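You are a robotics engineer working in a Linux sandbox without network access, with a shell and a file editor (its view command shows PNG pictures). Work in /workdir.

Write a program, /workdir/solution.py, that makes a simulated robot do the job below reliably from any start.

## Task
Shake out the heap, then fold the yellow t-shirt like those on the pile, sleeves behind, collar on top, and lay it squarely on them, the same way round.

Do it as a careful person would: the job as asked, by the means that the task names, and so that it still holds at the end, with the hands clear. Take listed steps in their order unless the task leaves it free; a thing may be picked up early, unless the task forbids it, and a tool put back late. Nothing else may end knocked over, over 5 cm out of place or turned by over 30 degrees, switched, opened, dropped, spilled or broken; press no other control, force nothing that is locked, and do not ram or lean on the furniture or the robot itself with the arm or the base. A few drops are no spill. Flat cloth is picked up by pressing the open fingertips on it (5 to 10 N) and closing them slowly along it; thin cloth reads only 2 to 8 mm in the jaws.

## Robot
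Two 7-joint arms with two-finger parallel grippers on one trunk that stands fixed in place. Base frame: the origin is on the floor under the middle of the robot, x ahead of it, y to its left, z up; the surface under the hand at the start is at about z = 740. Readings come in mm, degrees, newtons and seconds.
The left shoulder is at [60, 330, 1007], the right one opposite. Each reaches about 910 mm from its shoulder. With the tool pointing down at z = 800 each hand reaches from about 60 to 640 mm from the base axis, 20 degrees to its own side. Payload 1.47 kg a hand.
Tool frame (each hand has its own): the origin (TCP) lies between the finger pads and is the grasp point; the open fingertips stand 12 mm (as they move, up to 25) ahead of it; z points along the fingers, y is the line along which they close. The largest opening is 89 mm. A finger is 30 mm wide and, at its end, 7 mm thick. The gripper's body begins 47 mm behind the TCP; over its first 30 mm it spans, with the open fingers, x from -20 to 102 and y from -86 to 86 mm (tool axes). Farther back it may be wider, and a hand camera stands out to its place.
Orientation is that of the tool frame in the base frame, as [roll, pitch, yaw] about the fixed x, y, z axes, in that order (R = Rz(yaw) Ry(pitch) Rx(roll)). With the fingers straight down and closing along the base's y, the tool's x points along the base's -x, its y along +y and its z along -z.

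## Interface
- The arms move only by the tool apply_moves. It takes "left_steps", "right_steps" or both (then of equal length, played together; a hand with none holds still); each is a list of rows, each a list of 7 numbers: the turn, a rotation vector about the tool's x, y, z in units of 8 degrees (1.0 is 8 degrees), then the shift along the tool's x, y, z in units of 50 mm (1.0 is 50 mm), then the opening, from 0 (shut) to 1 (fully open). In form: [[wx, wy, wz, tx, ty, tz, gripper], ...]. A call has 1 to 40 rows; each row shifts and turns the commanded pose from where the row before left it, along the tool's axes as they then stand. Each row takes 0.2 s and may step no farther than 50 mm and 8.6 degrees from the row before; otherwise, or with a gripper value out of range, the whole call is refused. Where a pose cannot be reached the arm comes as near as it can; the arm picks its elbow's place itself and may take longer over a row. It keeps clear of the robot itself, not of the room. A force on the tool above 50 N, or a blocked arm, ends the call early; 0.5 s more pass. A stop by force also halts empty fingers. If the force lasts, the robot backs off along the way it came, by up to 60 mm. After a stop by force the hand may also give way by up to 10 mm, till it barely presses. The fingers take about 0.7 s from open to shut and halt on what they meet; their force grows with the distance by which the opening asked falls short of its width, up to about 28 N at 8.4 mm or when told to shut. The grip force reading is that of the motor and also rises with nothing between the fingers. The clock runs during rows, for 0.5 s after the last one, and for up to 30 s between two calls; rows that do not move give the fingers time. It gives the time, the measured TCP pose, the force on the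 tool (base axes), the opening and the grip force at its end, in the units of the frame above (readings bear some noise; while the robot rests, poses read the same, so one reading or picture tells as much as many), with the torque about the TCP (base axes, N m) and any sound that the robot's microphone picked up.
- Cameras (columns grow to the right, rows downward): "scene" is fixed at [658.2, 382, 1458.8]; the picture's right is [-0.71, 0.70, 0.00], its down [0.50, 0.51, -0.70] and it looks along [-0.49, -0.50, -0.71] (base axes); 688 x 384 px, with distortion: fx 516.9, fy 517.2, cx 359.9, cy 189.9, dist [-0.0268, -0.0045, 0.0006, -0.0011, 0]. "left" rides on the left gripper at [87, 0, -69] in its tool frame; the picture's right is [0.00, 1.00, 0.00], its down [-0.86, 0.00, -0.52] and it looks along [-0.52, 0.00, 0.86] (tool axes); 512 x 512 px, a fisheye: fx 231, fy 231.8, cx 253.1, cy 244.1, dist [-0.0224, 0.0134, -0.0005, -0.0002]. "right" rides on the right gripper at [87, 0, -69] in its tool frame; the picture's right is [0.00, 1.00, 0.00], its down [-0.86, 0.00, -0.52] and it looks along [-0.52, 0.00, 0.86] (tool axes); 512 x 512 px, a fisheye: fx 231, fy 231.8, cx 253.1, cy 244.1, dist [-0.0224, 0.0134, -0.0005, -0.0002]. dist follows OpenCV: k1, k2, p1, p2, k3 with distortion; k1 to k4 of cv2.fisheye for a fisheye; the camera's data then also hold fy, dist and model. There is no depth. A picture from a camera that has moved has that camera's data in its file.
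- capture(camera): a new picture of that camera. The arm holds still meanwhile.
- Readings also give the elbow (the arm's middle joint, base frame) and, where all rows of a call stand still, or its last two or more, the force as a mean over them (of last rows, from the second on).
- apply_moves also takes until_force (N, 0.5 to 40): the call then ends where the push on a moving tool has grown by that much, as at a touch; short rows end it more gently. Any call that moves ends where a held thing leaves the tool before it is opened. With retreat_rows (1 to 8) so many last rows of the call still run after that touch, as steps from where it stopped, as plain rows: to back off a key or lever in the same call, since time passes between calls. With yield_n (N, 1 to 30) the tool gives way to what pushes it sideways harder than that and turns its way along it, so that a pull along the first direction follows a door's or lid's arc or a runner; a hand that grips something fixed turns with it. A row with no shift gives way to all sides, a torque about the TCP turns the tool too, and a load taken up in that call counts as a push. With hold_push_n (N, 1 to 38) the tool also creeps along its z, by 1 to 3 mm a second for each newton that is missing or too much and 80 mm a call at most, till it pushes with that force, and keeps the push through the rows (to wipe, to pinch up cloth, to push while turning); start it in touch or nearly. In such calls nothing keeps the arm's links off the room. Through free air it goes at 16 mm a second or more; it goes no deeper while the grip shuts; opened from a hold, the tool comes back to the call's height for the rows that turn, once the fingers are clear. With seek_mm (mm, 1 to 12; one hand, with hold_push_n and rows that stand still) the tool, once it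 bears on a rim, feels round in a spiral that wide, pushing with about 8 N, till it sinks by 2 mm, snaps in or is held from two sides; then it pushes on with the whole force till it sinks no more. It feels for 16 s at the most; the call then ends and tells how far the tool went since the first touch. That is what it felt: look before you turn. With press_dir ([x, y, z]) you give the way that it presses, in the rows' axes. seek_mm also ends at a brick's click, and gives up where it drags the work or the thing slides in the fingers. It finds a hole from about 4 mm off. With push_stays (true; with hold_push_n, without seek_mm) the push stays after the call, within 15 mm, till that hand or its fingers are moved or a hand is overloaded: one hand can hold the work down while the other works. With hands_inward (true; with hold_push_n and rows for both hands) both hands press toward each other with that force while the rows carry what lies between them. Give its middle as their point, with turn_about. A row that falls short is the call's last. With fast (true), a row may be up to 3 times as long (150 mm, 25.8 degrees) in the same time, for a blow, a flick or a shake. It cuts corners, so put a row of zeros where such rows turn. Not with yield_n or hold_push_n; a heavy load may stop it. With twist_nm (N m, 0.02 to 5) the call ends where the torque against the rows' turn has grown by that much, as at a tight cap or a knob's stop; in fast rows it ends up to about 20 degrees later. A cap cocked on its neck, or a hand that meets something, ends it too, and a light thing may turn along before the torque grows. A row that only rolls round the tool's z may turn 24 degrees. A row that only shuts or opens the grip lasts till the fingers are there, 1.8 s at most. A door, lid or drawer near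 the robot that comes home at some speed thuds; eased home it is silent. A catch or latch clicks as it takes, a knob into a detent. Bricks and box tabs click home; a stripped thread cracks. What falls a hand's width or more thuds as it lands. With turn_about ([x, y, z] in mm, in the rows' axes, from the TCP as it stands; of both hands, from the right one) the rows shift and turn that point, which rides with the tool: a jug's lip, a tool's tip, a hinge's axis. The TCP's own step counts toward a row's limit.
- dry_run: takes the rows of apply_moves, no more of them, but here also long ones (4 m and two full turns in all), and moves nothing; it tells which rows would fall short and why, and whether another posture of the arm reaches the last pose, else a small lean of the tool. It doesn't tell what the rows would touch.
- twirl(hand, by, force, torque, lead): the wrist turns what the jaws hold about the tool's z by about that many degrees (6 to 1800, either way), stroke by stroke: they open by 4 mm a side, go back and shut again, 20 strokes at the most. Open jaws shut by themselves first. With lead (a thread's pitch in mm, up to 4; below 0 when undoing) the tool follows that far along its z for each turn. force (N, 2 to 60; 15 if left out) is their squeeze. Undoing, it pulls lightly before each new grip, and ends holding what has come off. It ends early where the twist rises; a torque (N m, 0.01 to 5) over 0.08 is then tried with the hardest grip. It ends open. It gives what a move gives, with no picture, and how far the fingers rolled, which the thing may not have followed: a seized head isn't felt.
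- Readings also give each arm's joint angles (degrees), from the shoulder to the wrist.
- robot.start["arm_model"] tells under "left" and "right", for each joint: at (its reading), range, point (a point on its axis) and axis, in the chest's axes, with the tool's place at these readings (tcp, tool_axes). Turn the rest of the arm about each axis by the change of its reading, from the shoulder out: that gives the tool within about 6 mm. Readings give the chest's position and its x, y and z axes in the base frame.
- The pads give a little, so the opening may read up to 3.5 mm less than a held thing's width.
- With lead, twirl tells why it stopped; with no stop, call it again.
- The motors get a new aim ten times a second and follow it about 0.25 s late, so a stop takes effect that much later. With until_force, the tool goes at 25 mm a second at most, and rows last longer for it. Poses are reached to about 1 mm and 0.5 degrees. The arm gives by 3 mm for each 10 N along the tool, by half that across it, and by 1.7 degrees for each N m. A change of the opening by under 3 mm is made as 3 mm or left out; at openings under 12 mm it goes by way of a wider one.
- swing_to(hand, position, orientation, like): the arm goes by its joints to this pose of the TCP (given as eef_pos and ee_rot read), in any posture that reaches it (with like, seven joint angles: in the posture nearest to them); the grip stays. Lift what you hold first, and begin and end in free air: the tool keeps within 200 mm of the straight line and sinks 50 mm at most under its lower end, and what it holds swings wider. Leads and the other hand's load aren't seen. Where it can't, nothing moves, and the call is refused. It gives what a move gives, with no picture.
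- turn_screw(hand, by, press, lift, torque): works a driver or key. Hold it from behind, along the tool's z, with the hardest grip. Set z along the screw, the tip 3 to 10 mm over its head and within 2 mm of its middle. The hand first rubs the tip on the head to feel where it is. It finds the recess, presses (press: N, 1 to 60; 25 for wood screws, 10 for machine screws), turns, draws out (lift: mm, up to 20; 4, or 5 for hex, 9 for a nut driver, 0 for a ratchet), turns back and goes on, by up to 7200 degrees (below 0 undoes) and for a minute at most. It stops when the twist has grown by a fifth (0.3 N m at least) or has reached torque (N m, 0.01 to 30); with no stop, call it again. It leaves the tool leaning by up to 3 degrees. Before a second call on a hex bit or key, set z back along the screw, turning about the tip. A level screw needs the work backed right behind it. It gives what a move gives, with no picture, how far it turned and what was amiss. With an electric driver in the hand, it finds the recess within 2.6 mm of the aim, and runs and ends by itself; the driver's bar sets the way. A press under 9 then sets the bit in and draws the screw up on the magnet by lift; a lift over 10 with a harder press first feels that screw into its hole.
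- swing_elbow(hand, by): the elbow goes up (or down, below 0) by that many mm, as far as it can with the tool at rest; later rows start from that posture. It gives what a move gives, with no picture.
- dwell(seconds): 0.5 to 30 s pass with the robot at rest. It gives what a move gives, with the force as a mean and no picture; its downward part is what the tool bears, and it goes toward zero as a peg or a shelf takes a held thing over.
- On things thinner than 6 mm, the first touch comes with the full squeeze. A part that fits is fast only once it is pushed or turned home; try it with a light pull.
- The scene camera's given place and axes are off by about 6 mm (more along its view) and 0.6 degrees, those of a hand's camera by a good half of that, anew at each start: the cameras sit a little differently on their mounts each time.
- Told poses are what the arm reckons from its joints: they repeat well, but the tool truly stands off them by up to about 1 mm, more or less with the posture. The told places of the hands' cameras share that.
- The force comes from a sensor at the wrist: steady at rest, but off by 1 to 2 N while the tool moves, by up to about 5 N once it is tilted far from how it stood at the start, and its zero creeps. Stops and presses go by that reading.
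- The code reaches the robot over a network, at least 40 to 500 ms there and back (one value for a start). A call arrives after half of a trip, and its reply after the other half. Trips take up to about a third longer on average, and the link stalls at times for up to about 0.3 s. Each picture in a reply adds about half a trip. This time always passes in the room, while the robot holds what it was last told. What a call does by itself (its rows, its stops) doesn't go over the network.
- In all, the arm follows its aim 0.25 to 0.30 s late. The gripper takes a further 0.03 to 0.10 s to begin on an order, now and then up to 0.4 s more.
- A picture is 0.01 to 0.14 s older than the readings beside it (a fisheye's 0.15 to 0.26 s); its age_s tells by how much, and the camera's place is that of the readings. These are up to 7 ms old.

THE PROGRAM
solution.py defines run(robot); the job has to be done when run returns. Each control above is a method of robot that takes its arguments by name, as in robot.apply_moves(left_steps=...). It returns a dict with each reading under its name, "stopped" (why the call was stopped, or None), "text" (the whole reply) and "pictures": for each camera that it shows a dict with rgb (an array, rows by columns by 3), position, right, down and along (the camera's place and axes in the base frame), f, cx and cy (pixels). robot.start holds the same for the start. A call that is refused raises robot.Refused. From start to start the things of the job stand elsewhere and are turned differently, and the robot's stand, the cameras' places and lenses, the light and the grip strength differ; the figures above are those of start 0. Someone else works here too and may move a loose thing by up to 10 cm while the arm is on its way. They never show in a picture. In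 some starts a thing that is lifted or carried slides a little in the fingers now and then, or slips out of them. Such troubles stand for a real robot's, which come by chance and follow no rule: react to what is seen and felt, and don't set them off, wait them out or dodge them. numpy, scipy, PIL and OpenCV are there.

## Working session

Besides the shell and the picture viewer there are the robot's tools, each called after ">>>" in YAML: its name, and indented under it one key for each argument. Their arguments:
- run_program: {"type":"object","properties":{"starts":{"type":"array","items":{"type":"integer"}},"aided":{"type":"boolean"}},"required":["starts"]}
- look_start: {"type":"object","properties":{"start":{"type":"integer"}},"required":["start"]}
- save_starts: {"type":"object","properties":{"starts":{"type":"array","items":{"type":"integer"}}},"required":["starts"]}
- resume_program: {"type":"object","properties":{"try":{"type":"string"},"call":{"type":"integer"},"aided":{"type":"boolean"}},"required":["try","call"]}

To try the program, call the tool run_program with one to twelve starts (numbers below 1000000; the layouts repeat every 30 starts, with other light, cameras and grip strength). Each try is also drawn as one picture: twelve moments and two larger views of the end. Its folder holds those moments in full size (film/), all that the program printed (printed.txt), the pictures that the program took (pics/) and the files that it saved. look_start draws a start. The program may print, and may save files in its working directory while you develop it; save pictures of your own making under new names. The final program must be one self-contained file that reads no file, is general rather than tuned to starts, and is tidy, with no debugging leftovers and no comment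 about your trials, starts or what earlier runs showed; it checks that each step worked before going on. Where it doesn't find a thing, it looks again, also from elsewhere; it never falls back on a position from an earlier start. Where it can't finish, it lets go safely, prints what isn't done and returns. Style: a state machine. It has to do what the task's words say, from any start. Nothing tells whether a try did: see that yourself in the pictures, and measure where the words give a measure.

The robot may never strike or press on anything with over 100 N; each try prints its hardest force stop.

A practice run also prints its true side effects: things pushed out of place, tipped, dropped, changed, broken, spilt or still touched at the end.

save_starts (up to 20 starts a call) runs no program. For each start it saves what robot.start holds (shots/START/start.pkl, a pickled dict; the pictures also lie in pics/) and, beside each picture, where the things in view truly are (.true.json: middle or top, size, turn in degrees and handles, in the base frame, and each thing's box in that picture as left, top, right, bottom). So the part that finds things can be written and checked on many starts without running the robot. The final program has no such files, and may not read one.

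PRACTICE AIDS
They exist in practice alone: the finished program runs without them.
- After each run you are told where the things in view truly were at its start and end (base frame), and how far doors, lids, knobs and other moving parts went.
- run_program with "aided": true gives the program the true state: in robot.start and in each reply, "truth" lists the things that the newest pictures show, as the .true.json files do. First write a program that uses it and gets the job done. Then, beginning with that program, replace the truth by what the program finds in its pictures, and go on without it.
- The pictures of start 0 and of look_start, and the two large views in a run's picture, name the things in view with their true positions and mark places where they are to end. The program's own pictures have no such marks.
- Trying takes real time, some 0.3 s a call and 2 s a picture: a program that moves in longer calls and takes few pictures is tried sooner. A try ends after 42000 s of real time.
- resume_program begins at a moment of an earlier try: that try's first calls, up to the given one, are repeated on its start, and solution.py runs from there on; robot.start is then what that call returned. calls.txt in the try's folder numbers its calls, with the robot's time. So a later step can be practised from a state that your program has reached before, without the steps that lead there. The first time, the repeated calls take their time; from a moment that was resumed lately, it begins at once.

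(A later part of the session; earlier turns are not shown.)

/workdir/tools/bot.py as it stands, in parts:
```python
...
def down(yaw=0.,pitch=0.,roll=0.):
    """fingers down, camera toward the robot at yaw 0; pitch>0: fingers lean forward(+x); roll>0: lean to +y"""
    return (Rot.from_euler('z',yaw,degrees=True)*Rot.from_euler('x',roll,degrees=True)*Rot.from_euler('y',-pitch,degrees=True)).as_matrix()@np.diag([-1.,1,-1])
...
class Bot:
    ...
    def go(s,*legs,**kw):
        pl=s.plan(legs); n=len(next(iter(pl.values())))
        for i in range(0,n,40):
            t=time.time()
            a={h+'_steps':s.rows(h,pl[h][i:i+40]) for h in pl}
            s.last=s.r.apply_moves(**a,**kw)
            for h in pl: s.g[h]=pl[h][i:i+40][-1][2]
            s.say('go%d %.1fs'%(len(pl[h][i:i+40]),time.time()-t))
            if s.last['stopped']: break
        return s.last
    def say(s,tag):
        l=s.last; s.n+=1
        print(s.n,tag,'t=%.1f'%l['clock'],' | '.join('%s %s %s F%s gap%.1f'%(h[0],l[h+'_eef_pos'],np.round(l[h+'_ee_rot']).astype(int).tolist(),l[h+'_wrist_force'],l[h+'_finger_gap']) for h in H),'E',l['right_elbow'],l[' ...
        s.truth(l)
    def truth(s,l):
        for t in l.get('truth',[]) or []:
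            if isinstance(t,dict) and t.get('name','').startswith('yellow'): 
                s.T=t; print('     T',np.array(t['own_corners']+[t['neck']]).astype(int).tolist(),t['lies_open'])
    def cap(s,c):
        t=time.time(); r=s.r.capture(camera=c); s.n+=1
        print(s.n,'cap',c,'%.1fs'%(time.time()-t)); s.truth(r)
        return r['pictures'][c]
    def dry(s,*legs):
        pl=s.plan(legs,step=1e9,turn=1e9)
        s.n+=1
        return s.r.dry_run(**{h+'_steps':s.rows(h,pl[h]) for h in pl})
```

View /workdir/tmp/a.png

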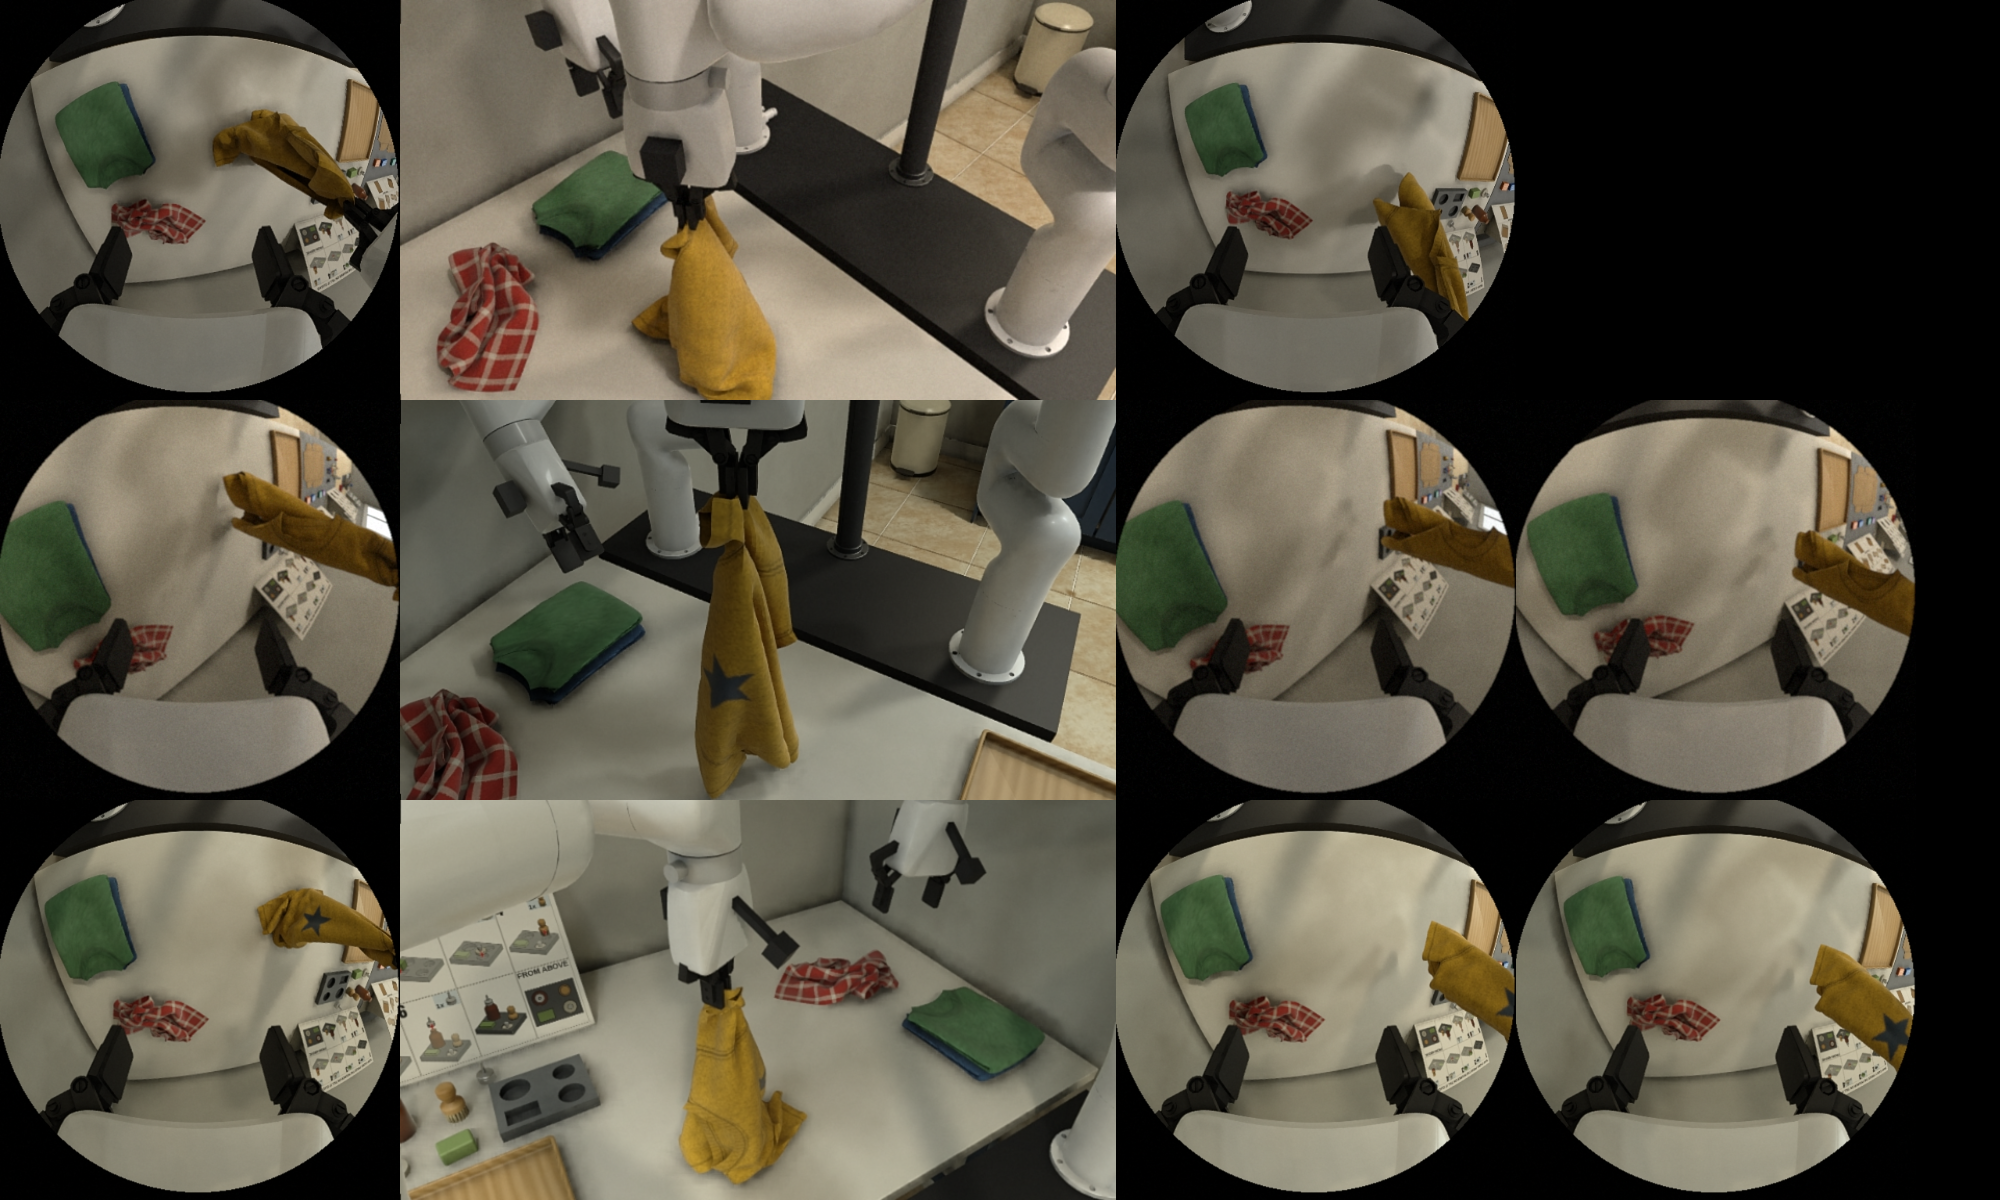

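```bash
cd /workdir; cat > tools/kin.py <<'E'
import numpy as np, pickle
from scipy.spatial.transform import Rotation as Rot
class Arm:
    def __init__(s,m,chest=(0,0,1007)):
        s.q0=np.array(m['at']); s.pt=np.array(m['point'])+chest; s.ax=np.array(m['axis']); s.ax/=np.linalg.norm(s.ax,axis=1)[:,None]
        s.tcp=np.array(m['tcp'])+chest; s.R0=Rot.from_matrix(np.array(m['tool_axes']).T).as_matrix(); s.rng=np.array(m['range'])
    def fk(s,q):
        R=np.eye(3); t=np.zeros(3); P=[];A=[]
        Qs=Rot.from_rotvec(s.ax*np.radians(np.asarray(q)-s.q0)[:,None]).as_matrix()
        for i in range(7):
            P.append(R@s.pt[i]+t); A.append(R@s.ax[i])
            Q=Qs[i]; t=t+R@(s.pt[i]-Q@s.pt[i]); R=R@Q
        return R@s.tcp+t,R@s.R0,np.array(P),np.array(A)
    def jac(s,q):
        p,R,P,A=s.fk(q)
        return p,R,np.vstack([np.cross(A,p-P).T/1000,A.T])
    def step(s,q,pt,Rt,it=3,lam=1e-4):
        q=np.array(q,float)
        for _ in range(it):
            p,R,J=s.jac(q)
            e=np.r_[(pt-p)/1000,Rot.from_matrix(Rt@R.T).as_rotvec()]
            q+=np.degrees(J.T@np.linalg.solve(J@J.T+lam*np.eye(6),e))
        return q
    def track(s,q,pt,Rt,n=20):
        p,R,_,_=s.fk(q); rv=Rot.from_matrix(R.T@Rt).as_rotvec()
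        for i in range(1,n+1):
            q=s.step(q,p+(np.asarray(pt)-p)*i/n,R@Rot.from_rotvec(rv*i/n).as_matrix())
        return q
def arms():
    d=pickle.load(open('/workdir/shots/0/start.pkl','rb'))
    return {h:Arm(d['arm_model'][h]) for h in('left','right')}
E
python3 - <<'E'
import sys; sys.path.insert(0,'tools')
from kin import *
np.set_printoptions(precision=1,suppress=True,linewidth=200)
A=arms()
data=[('right',[59.7,-21.2,-20.7,115.2,-7.4,84.7,-139.1],[48.8,-29.9,-25.6,125.6,-12.6,82.1,-152.1]),
('left',[34.2,-28.6,-15.5,120.0,-7.3,87.7,-159.2],[39.4,-17.1,-7.4,128.3,-2.3,69.1,-146.6]),
('right',[59.7,-21.2,-20.7,115.2,-7.4,84.7,-139.1],[55.5,-25.1,-26.5,116.4,-10.9,86.4,-148.2]),
('right',[55.5,-25.1,-26.5,116.4,-10.9,86.4,-148.2],[54.1,-30.7,-29.3,126.0,-7.2,75.7,-147.6]),
('right',[26.5,-3.7,4.2,113.5,0.3,70.2,-149.4],[22.9,-21.8,-1.6,116.8,-0.6,85.1,-158.5]),
('right',[22.9,-21.8,-1.6,116.8,-0.6,85.1,-158.5],[34.1,-37.0,-27.6,153.5,28.0,44.7,-174.3])]
for h,a,b in data:
    p,R,P,Ax=A[h].fk(b); print(A[h].track(a,p,R),np.array(b),p,P[3],Ax[3])
for s in range(30):
    d=pickle.load(open(f'shots/{s}/start.pkl','rb')); print(s,d['left_joint angles'],d['right_joint angles'],d['right_elbow'])
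E
```

```text
[  53.5  -31.1  -28.9  125.5  -14.6   82.7 -150. ] [  48.8  -29.9  -25.6  125.6  -12.6   82.1 -152.1] [ 391.3 -239.2 1064.9] [   7.9 -423.9 1284.6] [-0.4  0.9  0.2]
[  39.6  -17.1   -7.5  128.3   -2.3   69.1 -146.6] [  39.4  -17.1   -7.4  128.3   -2.3   69.1 -146.6] [ 390.5  130.3 1002.6] [  36.1  358.3 1302.3] [ 0.5  0.8 -0. ]
[  56.   -25.2  -26.9  116.4  -11.1   86.4 -148. ] [  55.5  -25.1  -26.5  116.4  -10.9   86.4 -148.2] [ 399.5 -199.7 1100. ] [  33.  -410.6 1292.3] [-0.5  0.8  0.2]
[  54.3  -30.8  -29.4  126.    -7.3   75.7 -147.5] [  54.1  -30.7  -29.3  126.    -7.2   75.7 -147.6] [ 400.4 -197.6 1071. ] [  16.1 -434.3 1282.3] [-0.5  0.9  0.2]
[  22.9  -21.8   -1.6  116.8   -0.6   85.1 -158.5] [  22.9  -21.8   -1.6  116.8   -0.6   85.1 -158.5] [ 399.6 -200.5 1098.9] [   5.2 -354.7 1298.6] [-0.4  0.9  0. ]
[  27.1  -34.9  -21.3  153.    33.7   47.  -178.6] [  34.1  -37.   -27.6  153.5   28.    44.7 -174.3] [ 403.2 -195.5  988.9] [ -41.6 -428.1 1269. ] [-0.2  0.9  0.3]
0 [34.2, -28.6, -15.5, 120.0, -7.3, 87.7, -159.2] [59.7, -21.2, -20.7, 115.2, -7.4, 84.7, -139.1] [46.1, -391.0, 1298.1]
1 [51.5, -26.5, -39.0, 123.6, -16.7, 78.1, -160.9] [26.5, -3.7, 4.2, 113.5, 0.3, 70.2, -149.4] [87.9, -312.0, 1303.0]
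2 [84.9, -35.2, -48.3, 118.2, -25.6, 87.2, -136.2] [59.8, -11.3, -30.2, 116.8, -5.7, 73.1, -148.3] [76.1, -355.0, 1303.2]
3 [83.2, -49.3, -42.3, 118.8, -31.3, 100.1, -133.5] [37.4, -11.3, 1.4, 109.4, 0.2, 81.9, -141.1] [54.1, -333.0, 1304.9]
4 [-85.4, -26.2, 65.4, 109.4, 23.9, 82.8, 154.4] [39.7, -12.2, -1.0, 109.1, -0.2, 83.1, -141.4] [53.0, -337.1, 1304.1]
5 [71.8, -31.2, -61.4, 120.7, -27.9, 77.0, -158.9] [55.7, -10.9, -26.1, 113.4, -4.9, 76.4, -148.7] [74.0, -350.0, 1303.9]
6 [71.0, -39.0, -39.2, 120.7, -23.4, 91.3, -141.7] [29.1, -5.3, 1.0, 109.8, 0.1, 75.6, -150.0] [82.1, -316.9, 1304.1]
7 [83.0, -49.1, -42.6, 119.6, -31.4, 99.2, -133.6] [58.9, -11.0, -29.9, 120.4, -5.8, 69.2, -148.4] [76.9, -353.1, 1302.7]
8 [82.0, -42.5, -46.9, 124.7, -29.7, 87.7, -134.9] [45.8, -15.0, -7.6, 114.7, -2.0, 80.1, -141.2] [46.9, -352.9, 1302.9]
9 [69.0, -24.5, -57.6, 117.7, -21.1, 77.0, -161.2] [45.5, -14.4, -7.2, 115.6, -1.8, 78.7, -141.1] [48.9, -351.1, 1304.1]
10 [68.8, -33.8, -28.6, 121.8, -15.5, 88.8, -135.2] [83.2, -20.0, -50.7, 119.9, -16.0, 73.6, -141.1] [92.0, -402.9, 1293.9]
11 [81.0, -43.3, -47.6, 127.8, -30.6, 85.4, -134.8] [30.2, -4.9, -0.2, 114.7, 0.0, 70.2, -149.9] [84.2, -315.9, 1302.9]
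12 [36.0, -26.4, -16.4, 126.4, -7.3, 79.2, -157.3] [55.4, -10.5, -25.8, 114.1, -4.7, 75.4, -148.8] [75.1, -349.0, 1303.9]
13 [66.5, -40.8, -36.8, 122.9, -23.0, 91.8, -143.7] [22.1, -2.1, 4.0, 107.9, 0.1, 74.2, -154.0] [96.8, -310.9, 1302.2]
14 [-82.8, 47.2, 115.0, 115.4, -41.6, 89.3, -137.7] [83.1, -21.3, -49.9, 118.3, -16.7, 76.4, -140.8] [91.1, -409.0, 1292.0]
15 [82.5, -41.8, -46.6, 122.7, -29.1, 89.0, -135.0] [41.3, -7.8, -12.3, 114.0, -1.5, 73.6, -150.3] [76.1, -331.1, 1304.1]
16 [78.4, -34.6, -43.3, 115.9, -23.0, 90.6, -139.6] [6.8, 4.4, 22.3, 105.4, -1.8, 70.5, -150.4] [127.8, -302.0, 1295.0]
17 [83.4, -44.7, -44.4, 118.9, -29.7, 95.5, -134.5] [46.0, -16.5, -8.4, 112.8, -2.4, 83.5, -141.8] [41.9, -359.1, 1302.9]
18 [83.8, -42.3, -45.2, 118.2, -28.8, 94.1, -135.0] [36.9, -7.0, -7.9, 116.8, -1.0, 70.1, -150.5] [77.0, -325.8, 1304.1]
19 [72.1, -36.5, -53.7, 125.8, -29.2, 79.3, -149.5] [54.5, -9.9, -25.1, 116.9, -4.4, 72.2, -148.9] [76.1, -346.0, 1304.0]
20 [83.6, -41.3, -45.9, 119.5, -28.4, 91.8, -135.2] [37.1, -6.9, -7.7, 113.2, -1.0, 73.7, -150.3] [76.9, -326.2, 1303.9]
21 [84.3, -44.0, -44.0, 116.2, -29.2, 97.4, -134.6] [23.9, 0.5, 4.1, 104.7, 0.0, 74.8, -152.0] [109.1, -304.1, 1300.0]
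22 [52.8, -30.7, -42.8, 131.1, -21.2, 73.5, -159.6] [46.6, -14.5, -8.1, 111.2, -2.0, 83.3, -141.0] [50.1, -352.0, 1304.0]
23 [-56.4, -24.7, 46.3, 117.4, 17.8, 80.6, 164.2] [40.7, -12.5, -2.3, 106.9, -0.5, 85.6, -141.5] [52.1, -339.1, 1304.1]
24 [52.3, -19.5, -42.3, 122.9, -13.6, 72.3, -164.1] [43.5, -13.5, -5.1, 110.0, -1.1, 83.5, -141.3] [50.0, -346.0, 1303.9]
25 [67.1, -39.0, -38.9, 127.2, -23.4, 85.4, -143.1] [48.6, -18.6, -11.4, 115.3, -3.6, 83.0, -141.8] [38.0, -370.2, 1300.8]
26 [71.5, -41.1, -38.7, 119.8, -24.4, 94.1, -141.5] [53.0, -17.3, -14.4, 112.0, -4.2, 84.8, -140.5] [47.1, -369.1, 1301.8]
27 [-56.8, -26.1, 43.9, 122.5, 18.2, 77.5, 160.0] [48.1, -16.3, -10.2, 116.4, -2.9, 79.6, -141.1] [45.0, -361.2, 1303.0]
28 [83.3, -46.4, -43.7, 119.1, -30.3, 97.0, -134.1] [46.2, -14.6, -7.8, 113.2, -2.0, 81.4, -141.1] [48.9, -352.0, 1303.9]
29 [33.5, -32.0, -16.7, 128.1, -8.8, 82.9, -159.6] [59.3, -22.5, -20.8, 116.3, -7.8, 84.9, -139.3] [41.9, -396.9, 1296.3]
```

```bash
cd /workdir; python3 - <<'E'
import sys; sys.path.insert(0,'tools')
from kin import *
from bot import down
np.set_printoptions(precision=0,suppress=True,linewidth=200)
A=arms()
for seed in ([30,-10,0,110,0,80,0],[0,-10,30,110,0,80,0],[-20,-10,50,110,0,80,0],[-40,-10,70,110,0,80,0],[60,10,-30,110,0,80,0]):
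    a=A['right']; q=a.track(seed,np.array([380,-100,1120]),down(-180))
    print('seed',seed,q,a.fk(q)[2][3])
    for t,y in [((250,-50,765),-180),((250,-50,1200),-90),((600,100,765),-270),((270,-390,800),-180),((400,-300,1100),-180),((250,200,765),-90),((400,-150,1300),-90),((300,-200,950),-10)]:
        r=a.track(q,np.array(t),down(y),40); print('     ',t,y,r,a.fk(r)[2][3], np.linalg.norm(a.fk(r)[0]-t).round())
for seed in ([20,-10,0,110,0,80,0],[-10,-10,30,110,0,80,0]):
    a=A['left']; q=a.track(seed,np.array([380,230,1120]),down(180))
    print('seed',seed,q,a.fk(q)[2][3])
    for t,y in [((250,200,765),180),((250,200,1200),90),((600,100,765),270),((270,-320,800),180),((250,0,765),90),((400,300,1300),90),((300,300,765),10)]:
        r=a.track(q,np.array(t),down(y),40); print('     ',t,y,r,a.fk(r)[2][3], np.linalg.norm(a.fk(r)[0]-t).round())
E
```

```text
seed [30, -10, 0, 110, 0, 80, 0] [ 29. -16.   5. 108.   1.  88.  34.] [  33. -339. 1303.]
      (250, -50, 765) -180 [ 36.   2.  20. 156.  -1.  22.  57.] [  96. -282. 1299.] 0.0
      (250, -50, 1200) -90 [ 48. -21.   5.  99.   2. 102. -36.] [  18. -369. 1299.] 0.0
      (600, 100, 765) -270 [ 39.  59.  -0.  61.   0.  60. 128.] [ 277. -156. 1113.] 0.0
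      (270, -390, 800) -180 [  2. -36. -26. 177. -25.  38.   0.] [ -74. -357. 1271.] 0.0
      (400, -300, 1100) -180 [ 21. -27. -12. 120.  -5.  86.  11.] [ -17. -371. 1292.] 0.0
      (250, 200, 765) -90 [ 52.  36.  20. 105. -17.  42.  -8.] [ 175. -153. 1217.] 0.0
      (400, -150, 1300) -90 [ 33.   2.  -5.  56.   0. 122. -62.] [ 113. -301. 1298.] 0.0
      (300, -200, 950) -10 [  57.  -44.  -25.  153.  -18.   69. -125.] [ -14. -483. 1251.] 0.0
seed [0, -10, 30, 110, 0, 80, 0] [ -2. -18.  30. 108.   9.  89.  27.] [  11. -302. 1299.]
      (250, -50, 765) -180 [ -2.   3.  57. 156.  -6.  23.  60.] [ 104. -288. 1298.] 0.0
      (250, -50, 1200) -90 [ 20. -24.  24.  99.  10. 103. -45.] [ -19. -336. 1294.] 0.0
      (600, 100, 765) -270 [ 27.  61.  21.  60. -21.  62. 138.] [ 301. -186. 1107.] 0.0
      (270, -390, 800) -180 [-16. -34.   1. 178.   1.  36. -16.] [ -56. -295. 1279.] 0.0
      (400, -300, 1100) -180 [ -8. -27.  10. 120.   5.  86.   0.] [ -23. -308. 1292.] 0.0
      (250, 200, 765) -90 [ 35.  42.  40. 104. -36.  47.   3.] [ 226. -173. 1197.] 0.0
      (400, -150, 1300) -90 [  6.   2.  23.  56.  -1. 122. -62.] [ 114. -304. 1298.] 0.0
      (300, -200, 950) -10 [  33.  -40.   -4.  154.   -3.   66. -139.] [ -62. -414. 1265.] 0.0
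seed [-20, -10, 50, 110, 0, 80, 0] [-21. -24.  44. 107.  16.  90.  20.] [  -4. -267. 1291.]
      (250, -50, 765) -180 [-39. -13. 101. 155.  31.  26.  33.] [  32. -241. 1290.] 0.0
      (250, -50, 1200) -90 [  6. -27.  33.  98.  15. 105. -51.] [ -38. -312. 1288.] 0.0
      (600, 100, 765) -270 [ 21.  64.  33.  59. -32.  65. 142.] [ 313. -201. 1097.] 0.0
      (270, -390, 800) -180 [-27. -35.  16. 178.  15.  37. -26.] [ -46. -260. 1276.] 0.0
      (400, -300, 1100) -180 [-25. -29.  22. 120.  10.  87.  -6.] [ -21. -270. 1287.] 0.0
      (250, 200, 765) -90 [ 28.  48.  50. 103. -46.  52.   9.] [ 253. -183. 1180.] 0.0
      (400, -150, 1300) -90 [ -9.   2.  39.  56.  -1. 122. -61.] [ 115. -305. 1298.] 0.0
      (300, -200, 950) -10 [  22.  -40.    6.  154.    4.   66. -145.] [ -80. -380. 1265.] 0.0
seed [-40, -10, 70, 110, 0, 80, 0] [-34. -30.  51. 107.  23.  93.  14.] [ -14. -232. 1278.]
      (250, -50, 765) -180 [-33. -33.  97. 151.  58.  40.  14.] [ -50. -195. 1248.] 0.0
      (250, -50, 1200) -90 [ -3. -30.  37.  98.  18. 106. -55.] [ -49. -293. 1281.] 0.0
      (600, 100, 765) -270 [-115.  -73.  124.   57.   56.   74.  108.] [ 222.  -88. 1067.] 0.0
      (270, -390, 800) -180 [-34. -36.  27. 177.  26.  39. -32.] [ -39. -234. 1271.] 0.0
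      (400, -300, 1100) -180 [-36. -31.  30. 120.  15.  89. -11.] [ -17. -242. 1281.] 0.0
      (250, 200, 765) -90 [-72. -43. 137. 104.  39.  48. -44.] [  25. -101. 1193.] 0.0
      (400, -150, 1300) -90 [-19.   2.  50.  56.  -2. 122. -60.] [ 116. -307. 1298.] 0.0
      (300, -200, 950) -10 [  15.  -41.   12.  154.    8.   67. -149.] [ -90. -358. 1263.] 0.0
seed [60, 10, -30, 110, 0, 80, 0] [ 63. -17. -22. 108.  -6.  88.  42.] [  60. -374. 1301.]
      (250, -50, 765) -180 [ 71.   1. -15. 156.   1.  22.  55.] [  92. -279. 1299.] 0.0
      (250, -50, 1200) -90 [ 84. -23. -19.  99.  -7. 103. -26.] [  70. -399. 1296.] 0.0
      (600, 100, 765) -270 [ 52.  62. -24.  60.  24.  63. 118.] [ 251. -123. 1104.] 0.0
      (270, -390, 800) -180 [ 24. -48. -56. 175. -52.  51.  19.] [-102. -451. 1226.] 0.0
      (400, -300, 1100) -180 [ 54. -34. -34. 119. -18.  90.  24.] [   8. -450. 1274.] 0.0
      (250, 200, 765) -90 [ 76.  34.  -6. 106.   5.  41. -23.] [ 116. -131. 1222.] 0.0
      (400, -150, 1300) -90 [ 67.   2. -41.  56.   2. 122. -63.] [ 111. -298. 1298.] 0.0
      (300, -200, 950) -10 [  86.  -60.  -46.  151.  -39.   82. -104.] [  83. -567. 1186.] 0.0
seed [20, -10, 0, 110, 0, 80, 0] [ 16. -27.   1. 117.   0.  89.  17.] [ -21.  353. 1293.]
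      (250, 200, 765) 180 [ 26. -19.  12. 177.  11.  22.  28.] [  13.  340. 1301.] 0.0
      (250, 200, 1200) 90 [ 42. -40.  -4. 111.  -3. 108. -51.] [ -47.  432. 1265.] 0.0
      (600, 100, 765) 270 [ 21.  37.   3.  99.  -2.  43. 115.] [ 265.  250. 1208.] 0.0
      (270, -320, 800) 180 [ 58.  56.  24.  63. -22.  65.  82.] [ 184.   88. 1129.] 0.0
      (250, 0, 765) 90 [ 44.   8.  15. 148.  -5.  25. -26.] [ 116.  257. 1290.] 0.0
      (400, 300, 1300) 90 [ 29.  -9. -19.  67.  -3. 121. -82.] [  73.  343. 1304.] 0.0
      (300, 300, 765) 10 [  44.  -21.  -49.  173.  -37.   26. -138.] [  37.  407. 1293.] 0.0
seed [-10, -10, 30, 110, 0, 80, 0] [-13. -29.  21. 117.  10.  91.   6.] [ -34.  290. 1287.]
      (250, 200, 765) 180 [  4. -22.  43. 175.  36.  26.  11.] [ -18.  299. 1293.] 0.0
      (250, 200, 1200) 90 [ 16. -41.   9. 111.   6. 109. -65.] [ -88.  364. 1263.] 0.0
      (600, 100, 765) 270 [  1.  41.  25.  99. -23.  46. 127.] [ 286.  302. 1198.] 0.0
      (270, -320, 800) 180 [ 50.  62.  42.  62. -39.  69.  89.] [ 213.   97. 1111.] 0.0
      (250, 0, 765) 90 [ 13.  11.  44. 147. -18.  26. -17.] [ 142.  273. 1287.] 0.0
      (400, 300, 1300) 90 [ -1.  -8.   5.  67.   1. 121. -86.] [  71.  326. 1304.] 0.0
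      (300, 300, 765) 10 [  20.  -16.  -18.  175.  -13.   22. -154.] [  33.  357. 1302.] 0.0
```

```bash
cd /workdir; python3 - <<'E'
s=open('tools/bot.py').read()
s=s.replace("""            if s.last['stopped']: break
""","""            x=s.last['text'].split('chest axes')[1].split('\\n')[1:]+[l for l in s.last['text'].split('chest axes')[0].split('\\n') if not l.startswith(('left_','right_','clock','chest','left joints','right joints'))]
            x=[l for l in x if l and not l.startswith('stop')]
            if x: print('     X',x)
            if s.last['stopped']: break
""")
s+='''
    def home(s):
        from kin import Arm
        s.A={h:Arm(s.r.start['arm_model'][h]) for h in H} if 'arm_model' in s.r.start else None
        for h,p,y,seed in (('right',(380,-140,1150),-180,[-20,-10,50,110,0,80,0]),('left',(430,200,1150),180,[20,-10,0,110,0,80,0])):
            q=s.A[h].track(seed,np.array(p),down(y))
            s.last=s.r.swing_to(hand=h,position=list(p),orientation=Rot.from_matrix(down(y)).as_euler('xyz',degrees=True).tolist(),like=q.tolist())
            s.say('swing'); print('   ',q.round(),s.last[h+'_joint angles'])
        s.yaw={'left':180,'right':-180}
    def turn(s,h,yaw):
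        """yaw waypoints from the present unwrapped yaw"""
        y0=s.yaw[h]; s.yaw[h]=yaw; return y0,yaw
    def to(s,legs,**kw):
        """legs: dict(left=(p,yaw,g,[tilt vector]),...) with unwrapped yaws"""
        out=[]
        cur={h:s.p(h) for h in H}
        for l in legs:
            hs=[h for h in H if h in l]
            T={h:(list(l[h])+[None]*4)[:4] for h in hs}
            k=max([1]+[int(np.ceil(abs(T[h][1]-s.yaw[h])/170)) for h in hs if T[h][1] is not None])
            for i in range(1,k+1):
                d={a:b for a,b in l.items() if a not in H}
                for h in hs:
                    p,y,g,tl=T[h]
                    yy=s.yaw[h] if y is None else s.yaw[h]+(y-s.yaw[h])*i/k
                    R=down(yy)
                    if tl is not None: R=Rot.from_rotvec(np.cross([0,0,-1],[tl[0],tl[1],0]),degrees=True).as_matrix()@R
                    d[h]=(None if p is None else cur[h]+(np.array(p)-cur[h])*i/k,None if (y is None and tl is None) else R,g)
                out.append(d)
            for h in hs:
                if T[h][0] is not None: cur[h]=np.array(T[h][0],float)
                if T[h][1] is not None: s.yaw[h]=T[h][1]
        return s.go(*out,**kw)
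'''
open('tools/bot.py','w').write(s)
E
cat > solution.py <<'E'
import sys, os, time
sys.path.insert(0,'/workdir/tools')
from bot import *
S=int(os.getcwd().split('start')[-1])
F=dict(v=110,w=24)
def U(v): v=np.array(v,float); return v/np.linalg.norm(v)
def ang(v): return np.degrees(np.arctan2(v[1],v[0]))
def yawfor(h,d,pref):
    y=ang(d)-90
    c=[y+180*k for k in range(-4,5)]
    c=[v for v in c if (5<v<290 if h=='left' else -290<v<-5)]
    return min(c,key=lambda v:abs(v-pref))
def pinch(b,T,op=.4):
    b.to([dict({h:((*q,880),y,op) for h,(q,y) in T.items()},**F),dict({h:((*q,772),) for h,(q,y) in T.items()},v=55)],fast=True)
    b.to([dict({h:() for h in T},n=3),dict({h:(None,None,0) for h in T},n=5,slow=True)],hold_push_n=7)
def look(b):
    b.to([dict(left=((430,130,1150),180,1),right=((380,-200,1150),-180,1),**F)],fast=True)
    b.cap('left')
def spread_lay(b,d0,d1,yl,yr,drop):
    zt=740+drop+90
    b.to([dict({h:((*b.p(h)[:2],900),) for h in H},v=60),dict(left=((480,120+d0/2,zt),yl),right=((480,120-d0/2,zt),yr),v=70,w=20)],fast=True)
    b.to([dict(left=((480,120+d1/2,zt),),right=((480,120-d1/2,zt),),v=5)],until_force=2.5)
    l,r=b.p('left'),b.p('right'); print('width',l[1]-r[1])
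    l[1]-=4; r[1]+=4
    def at(x,z,**k): return dict(left=((x,l[1],z),),right=((x,r[1],z),),**k)
    b.to([at(480,zt-70,v=150),at(480,zt-70),at(480,zt+30,v=150),at(480,zt+30),at(480,zt-70,v=150),at(480,zt-70),at(480,zt,v=150),at(480,zt)],fast=True)
    b.cap('scene')
    b.to([at(630,zt-60,v=50),at(600,740+drop-30,v=40),at(330,830,v=45),at(240,775,v=30),dict(left=(None,None,.35),right=(None,None,.35),n=3),at(240,900)])
    look(b)
def run(robot):
    b=Bot(robot); b.truth(robot.start)
    b.home()
    if S==4:
        b.cap('left'); b.cap('right')
        for h,p,op in (('left',(600,200),0),('left',(600,200),.4),('left',(250,200),1),('right',(600,0),0.4),('right',(250,-60),.4)):
            b.to([dict({h:((*p,900),None,op)},**F),dict({h:((*p,775),)})],fast=True)
            b.to([dict({h:((*p,745),)},v=2)],until_force=3)
            b.to([dict({h:(b.p(h)-[0,0,2],)},n=1),dict({h:()},n=3)])
            b.to([dict({h:((*p,900),)}),dict({h:((400,p[1]*2-100,1100),)},**F)],fast=True)
        for yl,yr in ((180,-180),(270,-270),(90,-270),(90,-90)):
          for op in (0,.4):
            b.to([dict(left=((450,300,900),yl,op),right=((450,0,900),yr,op),**F)],fast=True)
            r=b.dry(dict(left=((450,0,900),),n=30)); print(yl,yr,op,r['text'][:400])
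        b.to([dict(left=((350,330,900),90,.4),right=((450,50,900),-180,.4),**F)],fast=True)
        r=b.dry(dict(left=((250,200,900),)),dict(left=((250,50,900),)),dict(left=((450,50,900),),n=20)); print(r['text'][:400])
        b.to([dict(left=((350,330,1100),180),right=((400,-100,1000),-180),**F)],fast=True)
        r=b.dry(dict(right=((400,-330,780),)),dict(right=((200,-330,780),),n=20)); print(r['text'][:400])
        r=b.dry(dict(right=((400,-330,880),)),dict(right=((200,-330,880),),n=20)); print(r['text'][:400])
        return
    oc=np.array(b.T['own_corners'])[:,:2]; c=np.array(b.T['centre'])[:2]
    sl,sr=sorted(oc[2:],key=lambda p:-p[1])
    if S in (0,1):
        e=U(sl-sr); d=e if S==0 else np.array([e[1],-e[0]])
        yl=yawfor('left',d,180 if S==0 else 270); yr=yawfor('right',d,-180 if S==0 else -270)
        pinch(b,dict(left=(sl-e*14,yl),right=(sr+e*14,yr)))
        t=ang(e)-90
        spread_lay(b,330,470,yl-t,yr-t,360)
    else:
        d=U(c-sl); q=sl+d*14
        pinch(b,dict(left=(q,yawfor('left',d,180))))
        b.to([dict(left=((*q,1000),),v=60),dict(left=((450,130,1290),180),v=80,w=20),dict(left=((450,130,1190),),v=150),dict(left=()),dict(left=((450,130,1290),),v=150),dict(left=()),dict(left=((450,130,1190),),v=150),dict(left=()),dict(left=((450,130,1290),),v=150),dict(left=())],fast=True)
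        b.to([dict(left=((480,60,1220),),right=((380,-230,1100),)),dict(left=((400,330,850),),v=40)])
        b.to([dict(right=((400,0,1000),),**F)],fast=True)
        b.cap('right')
        oc=np.array(b.T['own_corners'])[:,:2]
        k=0 if np.linalg.norm(oc[0]-b.p('left')[:2])>np.linalg.norm(oc[1]-b.p('left')[:2]) else 1
        e=U(b.p('left')[:2]-oc[k]); yr=yawfor('right',e,-180)
        pinch(b,dict(right=(oc[k]+e*14,yr)))
        spread_lay(b,350,490,180,-180,330)
    oc=np.array(b.T['own_corners'])[:,:2]; nk=np.array(b.T['neck'])[:2]
    hl,hr=sorted(oc[:2],key=lambda p:-p[1]); e=U(hl-hr); n=np.array([e[1],-e[0]]); n*=np.sign(n@(nk-hl))
    t=ang(e)-90
    yl=yawfor('left',n,270); yr=yawfor('right',n,-270)
    pinch(b,dict(left=(hl-e*16+n*10,yl),right=(hr+e*16+n*10,yr)))
    spread_lay(b,210,330,yawfor('left',(1,0),yl-t),yawfor('right',(1,0),yr-t),400)
    for p in ((330,120,1000),(480,120,1000)):
        b.to([dict(left=(p,),**F)],fast=True); b.cap('left')
E
```

```text
(no output)
```

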